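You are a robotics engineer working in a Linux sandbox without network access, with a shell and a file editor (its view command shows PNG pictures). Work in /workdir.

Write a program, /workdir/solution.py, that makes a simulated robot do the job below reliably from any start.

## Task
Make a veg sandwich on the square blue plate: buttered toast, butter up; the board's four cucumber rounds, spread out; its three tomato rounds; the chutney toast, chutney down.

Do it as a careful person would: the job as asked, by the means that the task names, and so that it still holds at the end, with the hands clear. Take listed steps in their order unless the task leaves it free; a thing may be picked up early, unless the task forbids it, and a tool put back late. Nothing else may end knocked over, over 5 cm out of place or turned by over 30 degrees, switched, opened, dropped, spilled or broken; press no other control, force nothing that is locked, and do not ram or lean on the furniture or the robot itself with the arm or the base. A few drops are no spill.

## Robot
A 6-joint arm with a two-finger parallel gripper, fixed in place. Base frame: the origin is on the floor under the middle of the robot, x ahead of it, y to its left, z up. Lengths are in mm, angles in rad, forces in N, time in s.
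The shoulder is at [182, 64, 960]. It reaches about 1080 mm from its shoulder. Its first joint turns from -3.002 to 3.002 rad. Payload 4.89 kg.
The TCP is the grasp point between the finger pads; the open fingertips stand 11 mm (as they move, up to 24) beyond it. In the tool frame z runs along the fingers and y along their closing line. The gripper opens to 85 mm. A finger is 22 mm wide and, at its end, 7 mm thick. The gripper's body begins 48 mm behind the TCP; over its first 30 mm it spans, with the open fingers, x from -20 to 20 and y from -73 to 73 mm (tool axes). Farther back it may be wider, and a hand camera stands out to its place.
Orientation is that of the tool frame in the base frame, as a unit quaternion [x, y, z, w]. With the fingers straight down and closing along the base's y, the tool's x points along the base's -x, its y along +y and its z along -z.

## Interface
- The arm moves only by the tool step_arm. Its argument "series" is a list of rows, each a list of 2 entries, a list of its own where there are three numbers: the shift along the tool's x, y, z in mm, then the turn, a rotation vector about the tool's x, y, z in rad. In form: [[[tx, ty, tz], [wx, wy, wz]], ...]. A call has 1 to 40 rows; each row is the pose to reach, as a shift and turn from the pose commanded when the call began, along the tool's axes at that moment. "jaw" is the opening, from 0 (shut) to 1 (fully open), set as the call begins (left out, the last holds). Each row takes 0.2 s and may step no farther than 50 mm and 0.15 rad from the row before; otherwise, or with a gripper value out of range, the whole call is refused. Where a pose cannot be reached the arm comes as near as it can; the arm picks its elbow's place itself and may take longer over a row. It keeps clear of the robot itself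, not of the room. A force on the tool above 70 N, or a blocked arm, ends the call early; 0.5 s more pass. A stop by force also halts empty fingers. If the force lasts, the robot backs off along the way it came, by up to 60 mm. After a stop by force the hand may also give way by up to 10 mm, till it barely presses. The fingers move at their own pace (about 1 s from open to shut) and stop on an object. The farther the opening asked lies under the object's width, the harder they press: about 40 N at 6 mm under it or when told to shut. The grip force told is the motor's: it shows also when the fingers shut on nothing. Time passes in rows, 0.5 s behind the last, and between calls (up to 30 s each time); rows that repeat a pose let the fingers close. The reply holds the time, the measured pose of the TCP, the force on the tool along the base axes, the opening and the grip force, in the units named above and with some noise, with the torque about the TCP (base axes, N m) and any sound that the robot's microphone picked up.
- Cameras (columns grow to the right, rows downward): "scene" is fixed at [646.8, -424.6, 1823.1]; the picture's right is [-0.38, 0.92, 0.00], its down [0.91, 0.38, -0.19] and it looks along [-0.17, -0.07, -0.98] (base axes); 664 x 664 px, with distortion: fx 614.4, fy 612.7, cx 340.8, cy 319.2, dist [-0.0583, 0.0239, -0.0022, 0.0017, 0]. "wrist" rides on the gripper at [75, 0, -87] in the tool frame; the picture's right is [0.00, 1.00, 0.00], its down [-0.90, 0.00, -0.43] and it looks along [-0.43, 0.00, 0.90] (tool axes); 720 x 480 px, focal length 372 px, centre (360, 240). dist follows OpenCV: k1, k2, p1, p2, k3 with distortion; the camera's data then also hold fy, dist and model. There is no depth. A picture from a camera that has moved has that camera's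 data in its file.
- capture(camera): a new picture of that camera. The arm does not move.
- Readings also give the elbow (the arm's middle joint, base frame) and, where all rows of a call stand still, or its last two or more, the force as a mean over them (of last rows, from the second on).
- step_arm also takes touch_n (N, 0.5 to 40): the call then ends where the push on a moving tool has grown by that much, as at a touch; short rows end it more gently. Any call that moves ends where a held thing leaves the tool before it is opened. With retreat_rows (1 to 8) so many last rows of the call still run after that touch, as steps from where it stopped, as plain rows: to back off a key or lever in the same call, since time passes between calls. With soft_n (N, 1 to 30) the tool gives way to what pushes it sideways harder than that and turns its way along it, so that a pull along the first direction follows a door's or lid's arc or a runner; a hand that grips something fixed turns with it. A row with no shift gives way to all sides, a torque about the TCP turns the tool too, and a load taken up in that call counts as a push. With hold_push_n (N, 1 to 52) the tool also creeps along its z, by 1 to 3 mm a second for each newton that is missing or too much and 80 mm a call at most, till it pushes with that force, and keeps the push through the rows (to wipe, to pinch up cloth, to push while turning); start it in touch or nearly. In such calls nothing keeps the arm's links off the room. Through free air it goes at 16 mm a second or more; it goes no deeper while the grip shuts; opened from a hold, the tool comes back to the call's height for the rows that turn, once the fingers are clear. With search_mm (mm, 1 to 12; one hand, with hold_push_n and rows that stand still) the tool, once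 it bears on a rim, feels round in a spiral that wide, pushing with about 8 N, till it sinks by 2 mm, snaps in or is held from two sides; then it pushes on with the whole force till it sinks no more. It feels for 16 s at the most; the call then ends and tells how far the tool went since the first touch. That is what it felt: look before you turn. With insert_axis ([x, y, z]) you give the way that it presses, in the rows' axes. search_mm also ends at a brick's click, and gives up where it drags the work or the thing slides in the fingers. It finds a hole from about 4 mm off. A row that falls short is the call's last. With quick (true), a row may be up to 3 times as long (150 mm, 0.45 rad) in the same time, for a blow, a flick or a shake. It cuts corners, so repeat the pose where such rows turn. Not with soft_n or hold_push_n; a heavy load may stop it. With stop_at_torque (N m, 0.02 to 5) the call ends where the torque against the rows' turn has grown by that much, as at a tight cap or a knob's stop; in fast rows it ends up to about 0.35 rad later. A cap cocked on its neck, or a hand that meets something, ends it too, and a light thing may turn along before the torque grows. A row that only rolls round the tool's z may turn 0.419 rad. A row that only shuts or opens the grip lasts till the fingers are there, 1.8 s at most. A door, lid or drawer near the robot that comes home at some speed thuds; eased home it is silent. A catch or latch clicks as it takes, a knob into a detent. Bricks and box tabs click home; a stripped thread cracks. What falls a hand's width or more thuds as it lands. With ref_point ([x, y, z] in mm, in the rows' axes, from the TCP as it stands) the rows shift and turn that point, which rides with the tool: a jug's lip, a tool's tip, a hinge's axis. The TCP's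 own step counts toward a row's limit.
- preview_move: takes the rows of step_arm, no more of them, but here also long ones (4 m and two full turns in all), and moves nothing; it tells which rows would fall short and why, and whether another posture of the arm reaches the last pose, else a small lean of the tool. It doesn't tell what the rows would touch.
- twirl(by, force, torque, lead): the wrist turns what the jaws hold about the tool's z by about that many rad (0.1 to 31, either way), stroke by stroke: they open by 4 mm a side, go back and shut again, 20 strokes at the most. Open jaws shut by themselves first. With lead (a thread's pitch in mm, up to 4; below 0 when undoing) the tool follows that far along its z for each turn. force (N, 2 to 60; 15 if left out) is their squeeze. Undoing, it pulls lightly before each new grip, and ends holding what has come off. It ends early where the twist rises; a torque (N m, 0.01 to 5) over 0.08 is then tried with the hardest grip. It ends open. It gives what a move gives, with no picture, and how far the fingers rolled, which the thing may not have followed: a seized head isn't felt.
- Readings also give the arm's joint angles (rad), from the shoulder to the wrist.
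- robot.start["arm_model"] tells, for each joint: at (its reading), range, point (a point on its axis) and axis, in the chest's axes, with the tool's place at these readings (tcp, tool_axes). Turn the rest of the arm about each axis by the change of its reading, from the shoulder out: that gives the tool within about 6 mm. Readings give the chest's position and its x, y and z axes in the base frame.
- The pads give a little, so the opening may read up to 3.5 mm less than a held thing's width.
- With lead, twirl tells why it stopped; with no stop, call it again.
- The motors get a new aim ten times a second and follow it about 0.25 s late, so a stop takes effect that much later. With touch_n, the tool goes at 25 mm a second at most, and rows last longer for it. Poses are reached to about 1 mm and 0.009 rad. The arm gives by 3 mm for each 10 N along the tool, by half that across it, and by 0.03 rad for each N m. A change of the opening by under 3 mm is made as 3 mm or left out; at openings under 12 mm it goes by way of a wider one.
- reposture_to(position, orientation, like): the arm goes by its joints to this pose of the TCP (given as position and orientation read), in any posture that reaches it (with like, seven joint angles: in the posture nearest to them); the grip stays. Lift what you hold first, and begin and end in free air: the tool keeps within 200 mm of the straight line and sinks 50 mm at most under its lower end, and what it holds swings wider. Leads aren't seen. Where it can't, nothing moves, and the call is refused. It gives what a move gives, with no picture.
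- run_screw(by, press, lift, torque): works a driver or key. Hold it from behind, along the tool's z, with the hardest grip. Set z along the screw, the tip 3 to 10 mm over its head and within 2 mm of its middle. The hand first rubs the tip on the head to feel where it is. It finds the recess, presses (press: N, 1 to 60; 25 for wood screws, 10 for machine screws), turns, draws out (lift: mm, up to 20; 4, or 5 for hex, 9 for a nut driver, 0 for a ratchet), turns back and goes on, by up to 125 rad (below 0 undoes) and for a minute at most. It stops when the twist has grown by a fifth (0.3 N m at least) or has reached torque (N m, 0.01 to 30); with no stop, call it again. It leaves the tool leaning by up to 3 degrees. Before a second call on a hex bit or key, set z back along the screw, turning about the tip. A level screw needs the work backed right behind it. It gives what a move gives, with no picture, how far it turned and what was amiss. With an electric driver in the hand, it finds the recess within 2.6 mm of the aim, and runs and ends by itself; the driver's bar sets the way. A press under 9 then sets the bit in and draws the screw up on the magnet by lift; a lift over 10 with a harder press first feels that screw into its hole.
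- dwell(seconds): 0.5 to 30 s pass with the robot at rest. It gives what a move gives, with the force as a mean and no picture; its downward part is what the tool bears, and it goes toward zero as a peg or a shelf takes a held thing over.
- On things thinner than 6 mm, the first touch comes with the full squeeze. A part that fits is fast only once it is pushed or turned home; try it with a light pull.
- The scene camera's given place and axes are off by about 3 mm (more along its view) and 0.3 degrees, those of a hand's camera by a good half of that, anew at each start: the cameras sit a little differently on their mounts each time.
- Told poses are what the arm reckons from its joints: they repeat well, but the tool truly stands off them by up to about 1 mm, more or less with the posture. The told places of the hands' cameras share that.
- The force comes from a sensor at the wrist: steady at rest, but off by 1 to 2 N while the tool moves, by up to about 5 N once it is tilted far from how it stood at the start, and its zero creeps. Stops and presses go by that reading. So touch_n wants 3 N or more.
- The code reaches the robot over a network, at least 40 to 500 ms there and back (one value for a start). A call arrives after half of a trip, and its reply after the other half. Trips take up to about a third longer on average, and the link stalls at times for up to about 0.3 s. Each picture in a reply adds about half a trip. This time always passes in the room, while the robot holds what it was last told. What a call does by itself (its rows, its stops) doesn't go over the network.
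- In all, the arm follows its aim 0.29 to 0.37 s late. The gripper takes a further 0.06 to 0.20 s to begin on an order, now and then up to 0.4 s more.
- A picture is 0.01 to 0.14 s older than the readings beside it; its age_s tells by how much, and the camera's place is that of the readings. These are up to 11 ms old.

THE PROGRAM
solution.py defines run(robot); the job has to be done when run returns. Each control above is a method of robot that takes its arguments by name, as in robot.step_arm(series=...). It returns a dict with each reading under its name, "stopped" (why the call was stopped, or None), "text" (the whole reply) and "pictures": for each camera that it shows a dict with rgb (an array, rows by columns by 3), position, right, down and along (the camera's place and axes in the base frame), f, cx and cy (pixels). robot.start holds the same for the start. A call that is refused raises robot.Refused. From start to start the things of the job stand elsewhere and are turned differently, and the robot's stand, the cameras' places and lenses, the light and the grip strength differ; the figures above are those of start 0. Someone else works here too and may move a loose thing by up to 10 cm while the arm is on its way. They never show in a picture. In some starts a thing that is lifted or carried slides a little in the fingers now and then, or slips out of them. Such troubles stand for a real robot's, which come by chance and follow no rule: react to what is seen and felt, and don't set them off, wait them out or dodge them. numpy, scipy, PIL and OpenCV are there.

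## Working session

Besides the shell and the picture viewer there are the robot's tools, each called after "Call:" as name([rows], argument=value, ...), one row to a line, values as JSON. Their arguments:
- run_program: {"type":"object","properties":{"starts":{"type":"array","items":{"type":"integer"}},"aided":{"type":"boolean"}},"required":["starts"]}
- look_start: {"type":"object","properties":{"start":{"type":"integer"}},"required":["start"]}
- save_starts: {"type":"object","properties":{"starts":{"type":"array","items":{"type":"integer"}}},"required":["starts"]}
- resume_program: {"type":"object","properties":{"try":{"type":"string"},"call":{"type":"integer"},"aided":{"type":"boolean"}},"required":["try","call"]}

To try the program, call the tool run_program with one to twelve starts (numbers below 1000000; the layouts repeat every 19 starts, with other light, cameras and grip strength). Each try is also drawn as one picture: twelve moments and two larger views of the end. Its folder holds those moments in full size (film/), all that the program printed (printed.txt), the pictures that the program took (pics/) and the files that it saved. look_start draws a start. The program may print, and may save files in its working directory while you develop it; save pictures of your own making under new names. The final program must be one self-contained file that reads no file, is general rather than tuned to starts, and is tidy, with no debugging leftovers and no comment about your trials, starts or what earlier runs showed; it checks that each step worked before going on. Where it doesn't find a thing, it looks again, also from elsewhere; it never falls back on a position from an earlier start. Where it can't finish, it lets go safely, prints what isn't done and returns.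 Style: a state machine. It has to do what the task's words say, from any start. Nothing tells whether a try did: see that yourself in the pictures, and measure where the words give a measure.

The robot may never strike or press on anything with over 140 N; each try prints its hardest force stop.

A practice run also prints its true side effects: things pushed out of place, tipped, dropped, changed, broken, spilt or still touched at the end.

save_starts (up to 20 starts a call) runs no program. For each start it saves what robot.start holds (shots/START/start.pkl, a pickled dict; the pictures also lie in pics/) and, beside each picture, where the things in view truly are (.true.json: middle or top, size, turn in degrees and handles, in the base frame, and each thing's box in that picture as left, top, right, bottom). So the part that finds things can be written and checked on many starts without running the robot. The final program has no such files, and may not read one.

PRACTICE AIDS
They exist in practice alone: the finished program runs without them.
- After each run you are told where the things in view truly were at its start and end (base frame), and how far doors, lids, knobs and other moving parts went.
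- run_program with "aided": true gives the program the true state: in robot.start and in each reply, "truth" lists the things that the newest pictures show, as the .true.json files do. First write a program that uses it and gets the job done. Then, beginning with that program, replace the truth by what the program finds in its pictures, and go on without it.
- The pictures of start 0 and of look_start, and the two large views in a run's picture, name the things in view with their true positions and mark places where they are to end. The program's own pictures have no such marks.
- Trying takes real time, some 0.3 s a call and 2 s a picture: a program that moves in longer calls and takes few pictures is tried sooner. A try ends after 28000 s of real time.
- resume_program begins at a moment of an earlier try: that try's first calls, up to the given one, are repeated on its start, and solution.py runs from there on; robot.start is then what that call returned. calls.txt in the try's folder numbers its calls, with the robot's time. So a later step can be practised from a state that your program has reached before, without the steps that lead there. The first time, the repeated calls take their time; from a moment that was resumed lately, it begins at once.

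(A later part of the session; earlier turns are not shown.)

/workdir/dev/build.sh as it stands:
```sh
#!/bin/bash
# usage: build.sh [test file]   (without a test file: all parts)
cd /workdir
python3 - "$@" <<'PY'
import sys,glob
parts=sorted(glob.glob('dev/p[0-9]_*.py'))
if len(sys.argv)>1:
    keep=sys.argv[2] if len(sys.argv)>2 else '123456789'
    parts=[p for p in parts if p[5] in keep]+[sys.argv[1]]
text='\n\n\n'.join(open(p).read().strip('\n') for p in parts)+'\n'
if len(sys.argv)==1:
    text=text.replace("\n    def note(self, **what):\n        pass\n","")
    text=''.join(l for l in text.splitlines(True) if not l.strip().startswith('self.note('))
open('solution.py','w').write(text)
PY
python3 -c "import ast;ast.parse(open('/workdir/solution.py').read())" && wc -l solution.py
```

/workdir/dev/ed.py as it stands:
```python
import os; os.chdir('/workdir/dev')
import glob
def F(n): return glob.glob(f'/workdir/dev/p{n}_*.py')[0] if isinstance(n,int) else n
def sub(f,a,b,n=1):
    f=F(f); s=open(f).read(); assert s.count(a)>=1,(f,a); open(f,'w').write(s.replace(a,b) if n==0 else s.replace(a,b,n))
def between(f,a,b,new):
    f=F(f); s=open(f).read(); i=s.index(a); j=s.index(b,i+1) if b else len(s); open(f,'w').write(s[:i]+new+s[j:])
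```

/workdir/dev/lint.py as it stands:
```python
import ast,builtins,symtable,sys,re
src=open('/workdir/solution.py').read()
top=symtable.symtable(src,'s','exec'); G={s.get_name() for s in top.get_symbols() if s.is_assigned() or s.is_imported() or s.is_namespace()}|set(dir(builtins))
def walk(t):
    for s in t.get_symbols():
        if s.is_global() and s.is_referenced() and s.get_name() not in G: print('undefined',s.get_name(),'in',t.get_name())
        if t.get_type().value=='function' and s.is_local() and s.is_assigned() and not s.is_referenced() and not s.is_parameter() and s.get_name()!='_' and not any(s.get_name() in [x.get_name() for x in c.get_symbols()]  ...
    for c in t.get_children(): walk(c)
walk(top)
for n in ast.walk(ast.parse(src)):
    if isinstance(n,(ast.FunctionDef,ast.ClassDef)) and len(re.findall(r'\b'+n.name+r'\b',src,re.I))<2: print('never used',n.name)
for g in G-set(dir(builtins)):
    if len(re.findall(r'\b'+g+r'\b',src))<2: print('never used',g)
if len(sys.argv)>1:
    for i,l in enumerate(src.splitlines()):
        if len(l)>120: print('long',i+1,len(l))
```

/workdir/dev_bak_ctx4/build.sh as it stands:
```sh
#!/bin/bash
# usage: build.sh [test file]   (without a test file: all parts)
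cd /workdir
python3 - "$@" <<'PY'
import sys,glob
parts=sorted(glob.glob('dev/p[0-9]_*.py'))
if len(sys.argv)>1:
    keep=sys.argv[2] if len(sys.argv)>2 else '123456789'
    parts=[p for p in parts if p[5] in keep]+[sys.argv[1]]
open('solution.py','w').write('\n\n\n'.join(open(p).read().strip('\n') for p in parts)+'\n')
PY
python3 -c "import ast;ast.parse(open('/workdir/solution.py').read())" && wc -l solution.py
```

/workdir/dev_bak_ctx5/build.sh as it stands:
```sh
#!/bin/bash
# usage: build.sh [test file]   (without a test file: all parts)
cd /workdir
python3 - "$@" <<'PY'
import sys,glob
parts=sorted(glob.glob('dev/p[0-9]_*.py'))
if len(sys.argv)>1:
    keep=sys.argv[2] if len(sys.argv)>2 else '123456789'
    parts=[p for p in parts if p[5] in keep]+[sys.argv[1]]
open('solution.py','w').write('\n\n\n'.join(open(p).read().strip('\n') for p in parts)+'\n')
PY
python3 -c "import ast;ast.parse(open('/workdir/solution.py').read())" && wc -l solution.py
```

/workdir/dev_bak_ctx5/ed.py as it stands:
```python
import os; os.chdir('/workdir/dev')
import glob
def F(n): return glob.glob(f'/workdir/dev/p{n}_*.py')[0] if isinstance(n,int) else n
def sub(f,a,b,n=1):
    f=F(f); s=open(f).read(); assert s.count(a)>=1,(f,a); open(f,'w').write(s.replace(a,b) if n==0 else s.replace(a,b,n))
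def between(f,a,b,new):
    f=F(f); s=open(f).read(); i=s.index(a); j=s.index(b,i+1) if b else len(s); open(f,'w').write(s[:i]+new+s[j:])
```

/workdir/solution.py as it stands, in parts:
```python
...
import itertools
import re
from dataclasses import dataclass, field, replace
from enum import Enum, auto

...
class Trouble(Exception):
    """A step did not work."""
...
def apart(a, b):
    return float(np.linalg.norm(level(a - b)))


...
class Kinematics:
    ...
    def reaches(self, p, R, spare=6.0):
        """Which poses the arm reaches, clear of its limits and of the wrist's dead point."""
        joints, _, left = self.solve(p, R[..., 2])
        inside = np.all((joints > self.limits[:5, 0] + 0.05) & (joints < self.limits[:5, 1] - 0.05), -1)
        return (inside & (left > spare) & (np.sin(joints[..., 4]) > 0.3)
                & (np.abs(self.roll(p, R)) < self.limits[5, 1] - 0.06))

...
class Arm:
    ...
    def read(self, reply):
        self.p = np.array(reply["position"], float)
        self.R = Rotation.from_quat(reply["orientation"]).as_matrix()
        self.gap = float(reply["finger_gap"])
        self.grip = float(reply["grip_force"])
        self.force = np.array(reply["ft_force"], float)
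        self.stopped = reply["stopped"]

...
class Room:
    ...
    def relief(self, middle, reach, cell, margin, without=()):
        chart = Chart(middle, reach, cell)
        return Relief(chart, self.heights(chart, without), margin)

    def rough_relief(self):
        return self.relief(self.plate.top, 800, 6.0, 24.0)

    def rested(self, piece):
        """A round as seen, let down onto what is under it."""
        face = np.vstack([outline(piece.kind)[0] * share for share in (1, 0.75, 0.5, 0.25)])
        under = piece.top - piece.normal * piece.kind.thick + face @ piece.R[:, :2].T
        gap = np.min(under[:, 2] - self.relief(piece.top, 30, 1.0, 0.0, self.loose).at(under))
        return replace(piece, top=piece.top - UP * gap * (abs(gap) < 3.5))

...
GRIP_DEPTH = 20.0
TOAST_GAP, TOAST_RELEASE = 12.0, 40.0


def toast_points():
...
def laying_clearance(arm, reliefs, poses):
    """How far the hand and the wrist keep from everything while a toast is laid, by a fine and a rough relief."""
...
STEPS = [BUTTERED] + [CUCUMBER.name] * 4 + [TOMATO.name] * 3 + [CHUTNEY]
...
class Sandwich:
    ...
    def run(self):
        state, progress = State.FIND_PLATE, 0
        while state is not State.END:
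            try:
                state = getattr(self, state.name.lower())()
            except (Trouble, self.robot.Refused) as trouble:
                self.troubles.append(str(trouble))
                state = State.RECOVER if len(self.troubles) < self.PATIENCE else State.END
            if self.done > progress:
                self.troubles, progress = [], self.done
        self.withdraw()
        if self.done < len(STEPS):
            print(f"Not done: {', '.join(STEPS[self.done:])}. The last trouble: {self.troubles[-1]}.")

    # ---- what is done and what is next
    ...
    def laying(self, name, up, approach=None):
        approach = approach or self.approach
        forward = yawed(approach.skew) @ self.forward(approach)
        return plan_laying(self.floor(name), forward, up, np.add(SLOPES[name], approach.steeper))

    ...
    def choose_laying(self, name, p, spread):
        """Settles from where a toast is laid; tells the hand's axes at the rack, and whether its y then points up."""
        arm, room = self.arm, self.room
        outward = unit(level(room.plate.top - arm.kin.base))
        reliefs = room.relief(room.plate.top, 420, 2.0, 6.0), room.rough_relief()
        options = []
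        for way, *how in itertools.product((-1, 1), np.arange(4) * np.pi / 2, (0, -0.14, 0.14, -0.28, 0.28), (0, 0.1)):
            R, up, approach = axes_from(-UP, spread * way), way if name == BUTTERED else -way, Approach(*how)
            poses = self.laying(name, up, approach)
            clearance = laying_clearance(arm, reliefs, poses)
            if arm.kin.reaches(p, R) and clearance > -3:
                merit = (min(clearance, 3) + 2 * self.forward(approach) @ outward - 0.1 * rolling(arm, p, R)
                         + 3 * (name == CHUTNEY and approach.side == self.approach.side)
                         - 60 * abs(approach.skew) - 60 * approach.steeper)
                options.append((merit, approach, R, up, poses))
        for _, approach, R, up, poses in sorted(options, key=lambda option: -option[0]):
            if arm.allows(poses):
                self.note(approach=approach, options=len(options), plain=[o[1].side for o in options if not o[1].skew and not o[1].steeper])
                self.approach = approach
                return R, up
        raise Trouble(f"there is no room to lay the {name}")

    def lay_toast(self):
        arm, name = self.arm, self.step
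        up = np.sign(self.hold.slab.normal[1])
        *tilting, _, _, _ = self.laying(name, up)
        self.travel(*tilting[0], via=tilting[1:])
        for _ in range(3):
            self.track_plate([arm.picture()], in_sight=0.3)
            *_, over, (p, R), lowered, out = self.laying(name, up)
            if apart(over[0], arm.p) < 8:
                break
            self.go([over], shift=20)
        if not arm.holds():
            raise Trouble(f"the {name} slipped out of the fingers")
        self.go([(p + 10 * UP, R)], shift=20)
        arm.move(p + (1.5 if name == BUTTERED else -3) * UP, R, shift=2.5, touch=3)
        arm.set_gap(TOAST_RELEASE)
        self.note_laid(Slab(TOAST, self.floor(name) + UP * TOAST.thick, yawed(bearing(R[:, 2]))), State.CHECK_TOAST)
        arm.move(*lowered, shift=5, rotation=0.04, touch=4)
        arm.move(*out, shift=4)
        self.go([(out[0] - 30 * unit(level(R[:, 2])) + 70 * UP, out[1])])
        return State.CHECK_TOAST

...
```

```bash
cd /workdir; python3 - <<'EOF'
exec(open('/workdir/dev/ed.py').read())
sub(5,'''    def rested(self, piece):''','''    def laying_reliefs(self):
        return self.relief(self.plate.top, 420, 2.0, 6.0), self.rough_relief()

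    def rested(self, piece):''')
sub(6,"        reliefs = room.relief(room.plate.top, 420, 2.0, 6.0), room.rough_relief()\n        options = []\n","        reliefs, options = room.laying_reliefs(), []\n")
sub(6,"if arm.kin.reaches(p, R) and clearance > -3:","if arm.kin.reaches(p, R) and clearance > LEAST_CLEARANCE:")
sub(5,"TOAST_GAP, TOAST_RELEASE = 12.0, 40.0\n","TOAST_GAP, TOAST_RELEASE = 12.0, 40.0\nLEAST_CLEARANCE = -3.0  # The reliefs are widened by a margin, which the hand may graze.\n")
sub(6,'''            *_, over, (p, R), lowered, out = self.laying(name, up)
            if apart(over[0], arm.p) < 8:
                break
''','''            poses = self.laying(name, up)
            *_, over, (p, R), lowered, out = poses
            if apart(over[0], arm.p) < 8:
                break
            if laying_clearance(arm, self.room.laying_reliefs(), poses) < LEAST_CLEARANCE:
                raise Trouble(f"the plate has been moved, and the {name} has to be laid from another side")
''')
sub(6,'''            print(f"Not done: {', '.join(STEPS[self.done:])}. The last trouble: {self.troubles[-1]}.")
''','''            left = ", ".join(f"{count} x {step}" for step, count in Counter(STEPS[self.done:]).items())
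            print(f"Not done: {left}. The last trouble: {self.troubles[-1]}.")
''')
sub(1,"import re\n","import re\nfrom collections import Counter\n")
sub(6,"note_laid","record_laid",0)
EOF
dev/build.sh && python3 dev/lint.py x | grep -v "^unused \(side\|starts\|best\|soft\|patch\|around\|gap\|y\|back\|fingers\) "; grep -n "#" solution.py | grep -v -- "----" ; grep -n "open(\|print(\|note(\|truth\|pickle" solution.py; sed -n '/^# -* the job/,/def travel/p' solution.py | sed -n 45,85p; sed -n '/def list_rounds/,/def calibrate/p;/def take_round/,$p' solution.py
```

```text
1605 solution.py
21:# The hand, in tool axes (mm).
936:    # A steep round slides downhill as the fingers touch it, so they wait for it there.
1001:LEAST_CLEARANCE = -3.0  # The reliefs are widened by a margin, which the hand may graze.
1046:# Where the rounds go, from the middle of the toast: forward (the way the toasts are laid) and to the left.
1120:            print(f"Not done: {left}. The last trouble: {self.troubles[-1]}.")
    skew: float = 0.0
    steeper: float = 0.0


def lies_on(piece, spot):
    """Whether a round is seen to lie flat on a spot."""
    rise = piece.top[2] - piece.kind.thick - spot[2]
    return piece.score > 0.45 and apart(piece.top, spot) < 9 and rise < 4.5 and piece.tilt < 0.22


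class Sandwich:
    """One method for each state; it returns the next state or raises Trouble."""

    PATIENCE = 7

    def __init__(self, robot):
        self.robot, self.arm, self.room = robot, Arm(robot), None
        self.calibrated = False
        self.approach = Approach(0.0)
        self.hold = self.unchecked = self.plate_home = None
        self.troubles, self.mistaken, self.tried_grips = [], [], []

    def run(self):
        state, progress = State.FIND_PLATE, 0
        while state is not State.END:
            try:
                state = getattr(self, state.name.lower())()
            except (Trouble, self.robot.Refused) as trouble:
                self.troubles.append(str(trouble))
                state = State.RECOVER if len(self.troubles) < self.PATIENCE else State.END
            if self.done > progress:
                self.troubles, progress = [], self.done
        self.withdraw()
        if self.done < len(STEPS):
            left = ", ".join(f"{count} x {step}" for step, count in Counter(STEPS[self.done:]).items())
            print(f"Not done: {left}. The last trouble: {self.troubles[-1]}.")

    # ---- what is done and what is next

    @property
    def done(self):
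    def list_rounds(self, views):
        """Notes the rounds still to be laid: any that fell on the sandwich, and those on and by the board."""
        room = self.room
        room.loose = []
        for kind in SPOTS:
            fallen = self.fallen(kind) if self.step == kind.name and not self.unchecked else []
            known = [slab for slab in room.stack + fallen if slab.kind is kind]
            found = []
            for piece in find_rounds(views, kind, (room.plate.top + room.board.top) / 2, 460, room.table + 14):
                away = min(room.board.outside(piece.top), room.plate.outside(piece.top))
                piece.score *= float(np.interp(away, [50, 230], [1, 0]))
                if room.rack and room.rack.outside(piece.top) < 25:
                    piece.score *= 0.2
                if piece.score > 0.1 and not room.on_toast(piece) and all(apart(piece.top, k.top) > 14 for k in known):
                    found.append(piece)
            for piece, mistake in itertools.product(found, self.mistaken):
                piece.score *= 0.3 if apart(piece.top, mistake.top) < 14 else 1
            room.loose += (fallen + sorted(found, key=lambda piece: -piece.score))[:self.wanted(kind)]

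    def fallen(self, kind):
        """The rounds out of place on the sandwich; a laid one is struck off where one of them fills its place."""
        room, floor = self.room, self.floor(kind.name)
        fallen = find_fallen(self.look(floor, 230, 130), kind, floor, room.stack)
        for piece, laid in itertools.product(fallen, self.laid(kind)):
            if apart(piece.top, laid.top) < kind.width - 5 and piece.top[2] < laid.top[2] + 3.5 and piece.tilt < 0.1:
                room.stack = [slab for slab in room.stack if slab is not laid]
        return fallen

    def calibrate(self):
    def take_round(self):
        arm, room = self.arm, self.room
        choices = [piece for piece in room.loose if piece.kind.name == self.step]
        if not choices:
            raise Trouble(f"a {self.step} is not to be seen")
        piece = self.measure_round(max(choices, key=lambda piece: piece.score + room.on_toast(piece)))
        kind = piece.kind
        will_do = len(self.troubles) > 3 and room.on_toast(piece, 10) and (kind is TOMATO or piece.tilt < 0.1)
        if will_do or lies_on(piece, self.free_spot(kind)):
            room.stack.append(room.loose.pop())
            return State.CHOOSE
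        for _ in range(3):
            p, R, gap = plan_grip(arm, room, piece, self.tried_grips)
            near, above = approach_places(p, R)
            self.travel(above, R, gap=gap, via=[(near, R)])
            seen = fit([arm.picture()], piece, 6.0, (6, 6, 0), in_sight=0.4)
            if seen.score < 0.25:
                raise Trouble(f"a {kind.name} is not where it was seen")
            if apart(seen.top, piece.top) < 2.5:
                break
            piece.top = seen.top
            self.go([(above, R)])
        self.tried_grips.append(R[:, 1])
        if arm.move(p, R, shift=2.5, touch=3.5):
            if np.linalg.norm(arm.p - p) > 3:
                raise Trouble(f"the fingers met something on their way to a {kind.name}")
            arm.move(arm.p - 1.2 * R[:, 2], R)
        if not arm.pinch(kind.width + 1.6, kind.width - 4.5, kind.squeeze):
            raise Trouble(f"the fingers did not find a {kind.name}")
        self.hold = Hold(Slab(kind, (piece.top - arm.p) @ arm.R * [1, 0, 1], arm.R.T @ piece.R), arm.p, arm.R)
        room.loose = [other for other in room.loose if other is not piece]
        self.go([(above, R)], shift=10)
        return State.LAY_ROUND

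    def measure_round(self, guess):
        """Looks closely at a round, from other sides too if need be, and at what lies next to it."""
        room, views, piece = self.room, [], replace(guess, score=0.0)
        for again in range(3):
            pair = self.look(guess.top, 185, 130, again)
            views += pair
            near = [other for other in find_rounds(views, guess.kind, guess.top, 60, guess.top[2]) if other.score > 0.25
                    and all(apart(other.top, slab.top) > 14 for slab in self.laid(guess.kind))]
            found = fit_round(pair, min(near or [guess], key=lambda other: apart(other.top, guess.top)))
            piece = max(piece, found, key=lambda slab: slab.score)
            if piece.score > 0.5 or (piece.score < 0.3 and not near):
                break
        if piece.score < 0.35:
            self.mistaken.append(guess)
            raise Trouble(f"a {guess.kind.name} is not where it was seen")
        others = [other for other in room.loose if other is not guess and apart(other.top, piece.top) > 14]
        for index, other in enumerate(others):
            if apart(other.top, piece.top) < 75:
                others[index] = max(fit_round(pair, other), replace(other, score=0.45), key=lambda slab: slab.score)
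        room.board = fit(views, room.board, 4.0, (3, 3, 0), spin=0.01)
        room.loose = others + [room.rested(piece)]
        return room.loose[-1]

    def lay_round(self):
        arm, room, hold = self.arm, self.room, self.hold
        kind = hold.slab.kind
        p, R = plan_release(arm, room, hold.slab, self.free_spot(kind))
        for _ in range(3):
            self.travel(p + 40 * UP, R)
            view = arm.picture()
            seen = fit_held(view, hold.slab, arm.p, arm.R, arm.gap)
            if seen.score < 0.6 and not arm.holds():
                raise Trouble(f"a {kind.name} slipped out of the fingers")
            if seen.score > 0.35:
                hold.slab = replace(seen, top=seen.top * [1, 0, 1])
            view.hide(arm.p + (seen.top + outline(kind)[0] * 1.1 @ seen.R[:, :2].T) @ arm.R.T)
            self.track_plate([view], in_sight=0.25)
            spot = self.free_spot(kind)
            p, R = plan_release(arm, room, hold.slab, spot)
            if apart(p, arm.p) < 10:
                break
        self.go([(p + 25 * UP, R), (p + 8 * UP, R)], shift=15)
        arm.move(p, R, shift=2.5, touch=3)
        arm.set_gap(arm.gap + 6)
        self.record_laid(Slab(kind, spot + UP * kind.thick), State.CHECK_ROUND)
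        self.go([(arm.p + 30 * UP, R)], shift=15)
        return State.CHECK_ROUND

    def check_round(self):
        room = self.room
        views = self.look(self.floor(self.step), 230, 130)
        self.track_plate(views)
        expected = room.stack.pop()
        self.unchecked, self.tried_grips = None, []
        found = fit_round(views, expected)
        if found.score < 0.6:
            flat = fit(views, expected, 5.0, (5, 5, 1.5))
            found = max(found, replace(flat, score=0.75 * flat.score), key=lambda slab: slab.score)
        if not lies_on(found, expected.top - UP * expected.kind.thick):
            raise Trouble(f"a {expected.kind.name} did not come to lie where it should")
        room.stack.append(room.rested(found))
        return State.CHOOSE


def run(robot):
    Sandwich(robot).run()
```

```bash
cd /workdir && ls && wc -l solution.py && cp solution.py /tmp/sol_before.py && dev/build.sh && cmp solution.py /tmp/sol_before.py && echo same && python -c "import ast;ast.parse(open('solution.py').read())" && sed -n 1,120p solution.py
```

```text
dev
dev_bak_ctx4
dev_bak_ctx5
pics
runs
shots
solution.py
start0
1605 solution.py
1605 solution.py
same
"""Makes a veg sandwich on the square blue plate.

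The scene camera shows roughly where things are; pairs of hand camera pictures measure them. Each toast is taken from
the rack by its faces and tilted down onto the plate, and each round is pinched lightly by its rim. Every layer is
looked at before the next one is fetched. The state machine is the class Sandwich at the end of this file.
"""

import itertools
import re
from collections import Counter
from dataclasses import dataclass, field, replace
from enum import Enum, auto

import cv2
import numpy as np
from scipy import ndimage
from scipy.spatial.transform import Rotation

UP = np.array([0.0, 0.0, 1.0])

# The hand, in tool axes (mm).
FULL_GAP = 85.0
FINGER_WIDTH = 22.0
FINGER_THICK = 7.0
JAW_STROKE = 4.5
CAMERA_PLACE = np.array([75.0, 0.0, -87.0])


class Trouble(Exception):
    """A step did not work."""


# ------------------------------------------------------------------ geometry

def unit(v):
    v = np.asarray(v, float)
    return v / np.linalg.norm(v, axis=-1, keepdims=True)


def heading(angle):
    angle = np.asarray(angle, float)
    return np.stack([np.cos(angle), np.sin(angle), np.zeros_like(angle)], axis=-1)


def bearing(v):
    return float(np.arctan2(v[1], v[0]))


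def level(v):
    return np.asarray(v, float) * [1.0, 1.0, 0.0]


def apart(a, b):
    return float(np.linalg.norm(level(a - b)))


def wrap(angle, period=2 * np.pi):
    return (angle + period / 2) % period - period / 2


def angle_between(a, b):
    return np.arccos(np.clip(np.sum(unit(a) * unit(b), axis=-1), -1, 1))


def turn(axis, angle):
    return Rotation.from_rotvec(unit(axis) * angle).as_matrix()


def axes_from(z, y):
    """Axes (as columns) with the given z, and with y as near to the given one as can be."""
    z, y = np.broadcast_arrays(unit(z), np.asarray(y, float))
    x = unit(np.cross(y, z))
    return np.stack([x, np.cross(z, x), z], axis=-1)


def tip_reach(gap):
    """How far the fingertips stand beyond the TCP at an opening."""
    return np.interp(gap, [0, 13, 25, 41, 50, 60, 72, 85], [24.3, 24.3, 24.0, 22.3, 21.0, 18.8, 15.6, 11.0])


def hand_points(gap):
    """Points on the outside of fingers, knuckles, body and camera, in tool axes."""
    tip, half = tip_reach(gap), gap / 2
    outline = [(half + FINGER_THICK, tip, 11), (half + 10, tip - 20, 11), (half + 16, tip - 36, 12),
               (half + 32, tip - 51, 14), (64 + gap / 9, -64 - gap / 4, 20), (45, -150, 45)]
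    points = [(sx * w, sy * y, z) for y, z, w in outline for sx in (-1, 1) for sy in (-1, 1)]
    box = [CAMERA_PLACE + corner for corner in itertools.product((-22, 22), (-25, 25), (-30, 12))]
    return np.vstack([points, box])


# ----------------------------------------------------------------------- arm

class Kinematics:
    """The six-joint arm in closed form, with its lengths taken from the robot's own model."""

    BODY = 245.0

    def __init__(self, start):
        model = start["arm_model"]
        point, axis = np.array(model["point"]), np.array(model["axis"])
        side = axis[1]

        def across(v):
            return np.linalg.norm(v - side * (v @ side))

        self.base = np.array(start["chest position"]) + point[0]
        self.upper = across(point[3] - point[1])
        self.fore = across(point[4] - point[3])
        self.offset = (point[5] - point[0]) @ side
        self.neck = abs((point[6] - point[5]) @ axis[5])
        self.tool = (np.array(model["tcp"]) - point[5]) @ axis[6]
        self.limits = np.delete(np.array(model["range"]), 2, axis=0)

    def solve(self, p, z):
        """The first five joints for TCPs and tool directions, the wrist's middle axis, and the wrist's room."""
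        p, z = np.broadcast_arrays(np.asarray(p, float), np.asarray(z, float))
        centre = p - self.tool * z - self.base
        radius = np.maximum(np.hypot(centre[..., 0], centre[..., 1]), self.offset + 1)
        swing = np.arctan2(centre[..., 1], centre[..., 0]) - np.arcsin(self.offset / radius)
        out, side = heading(swing), heading(swing + np.pi / 2)
```

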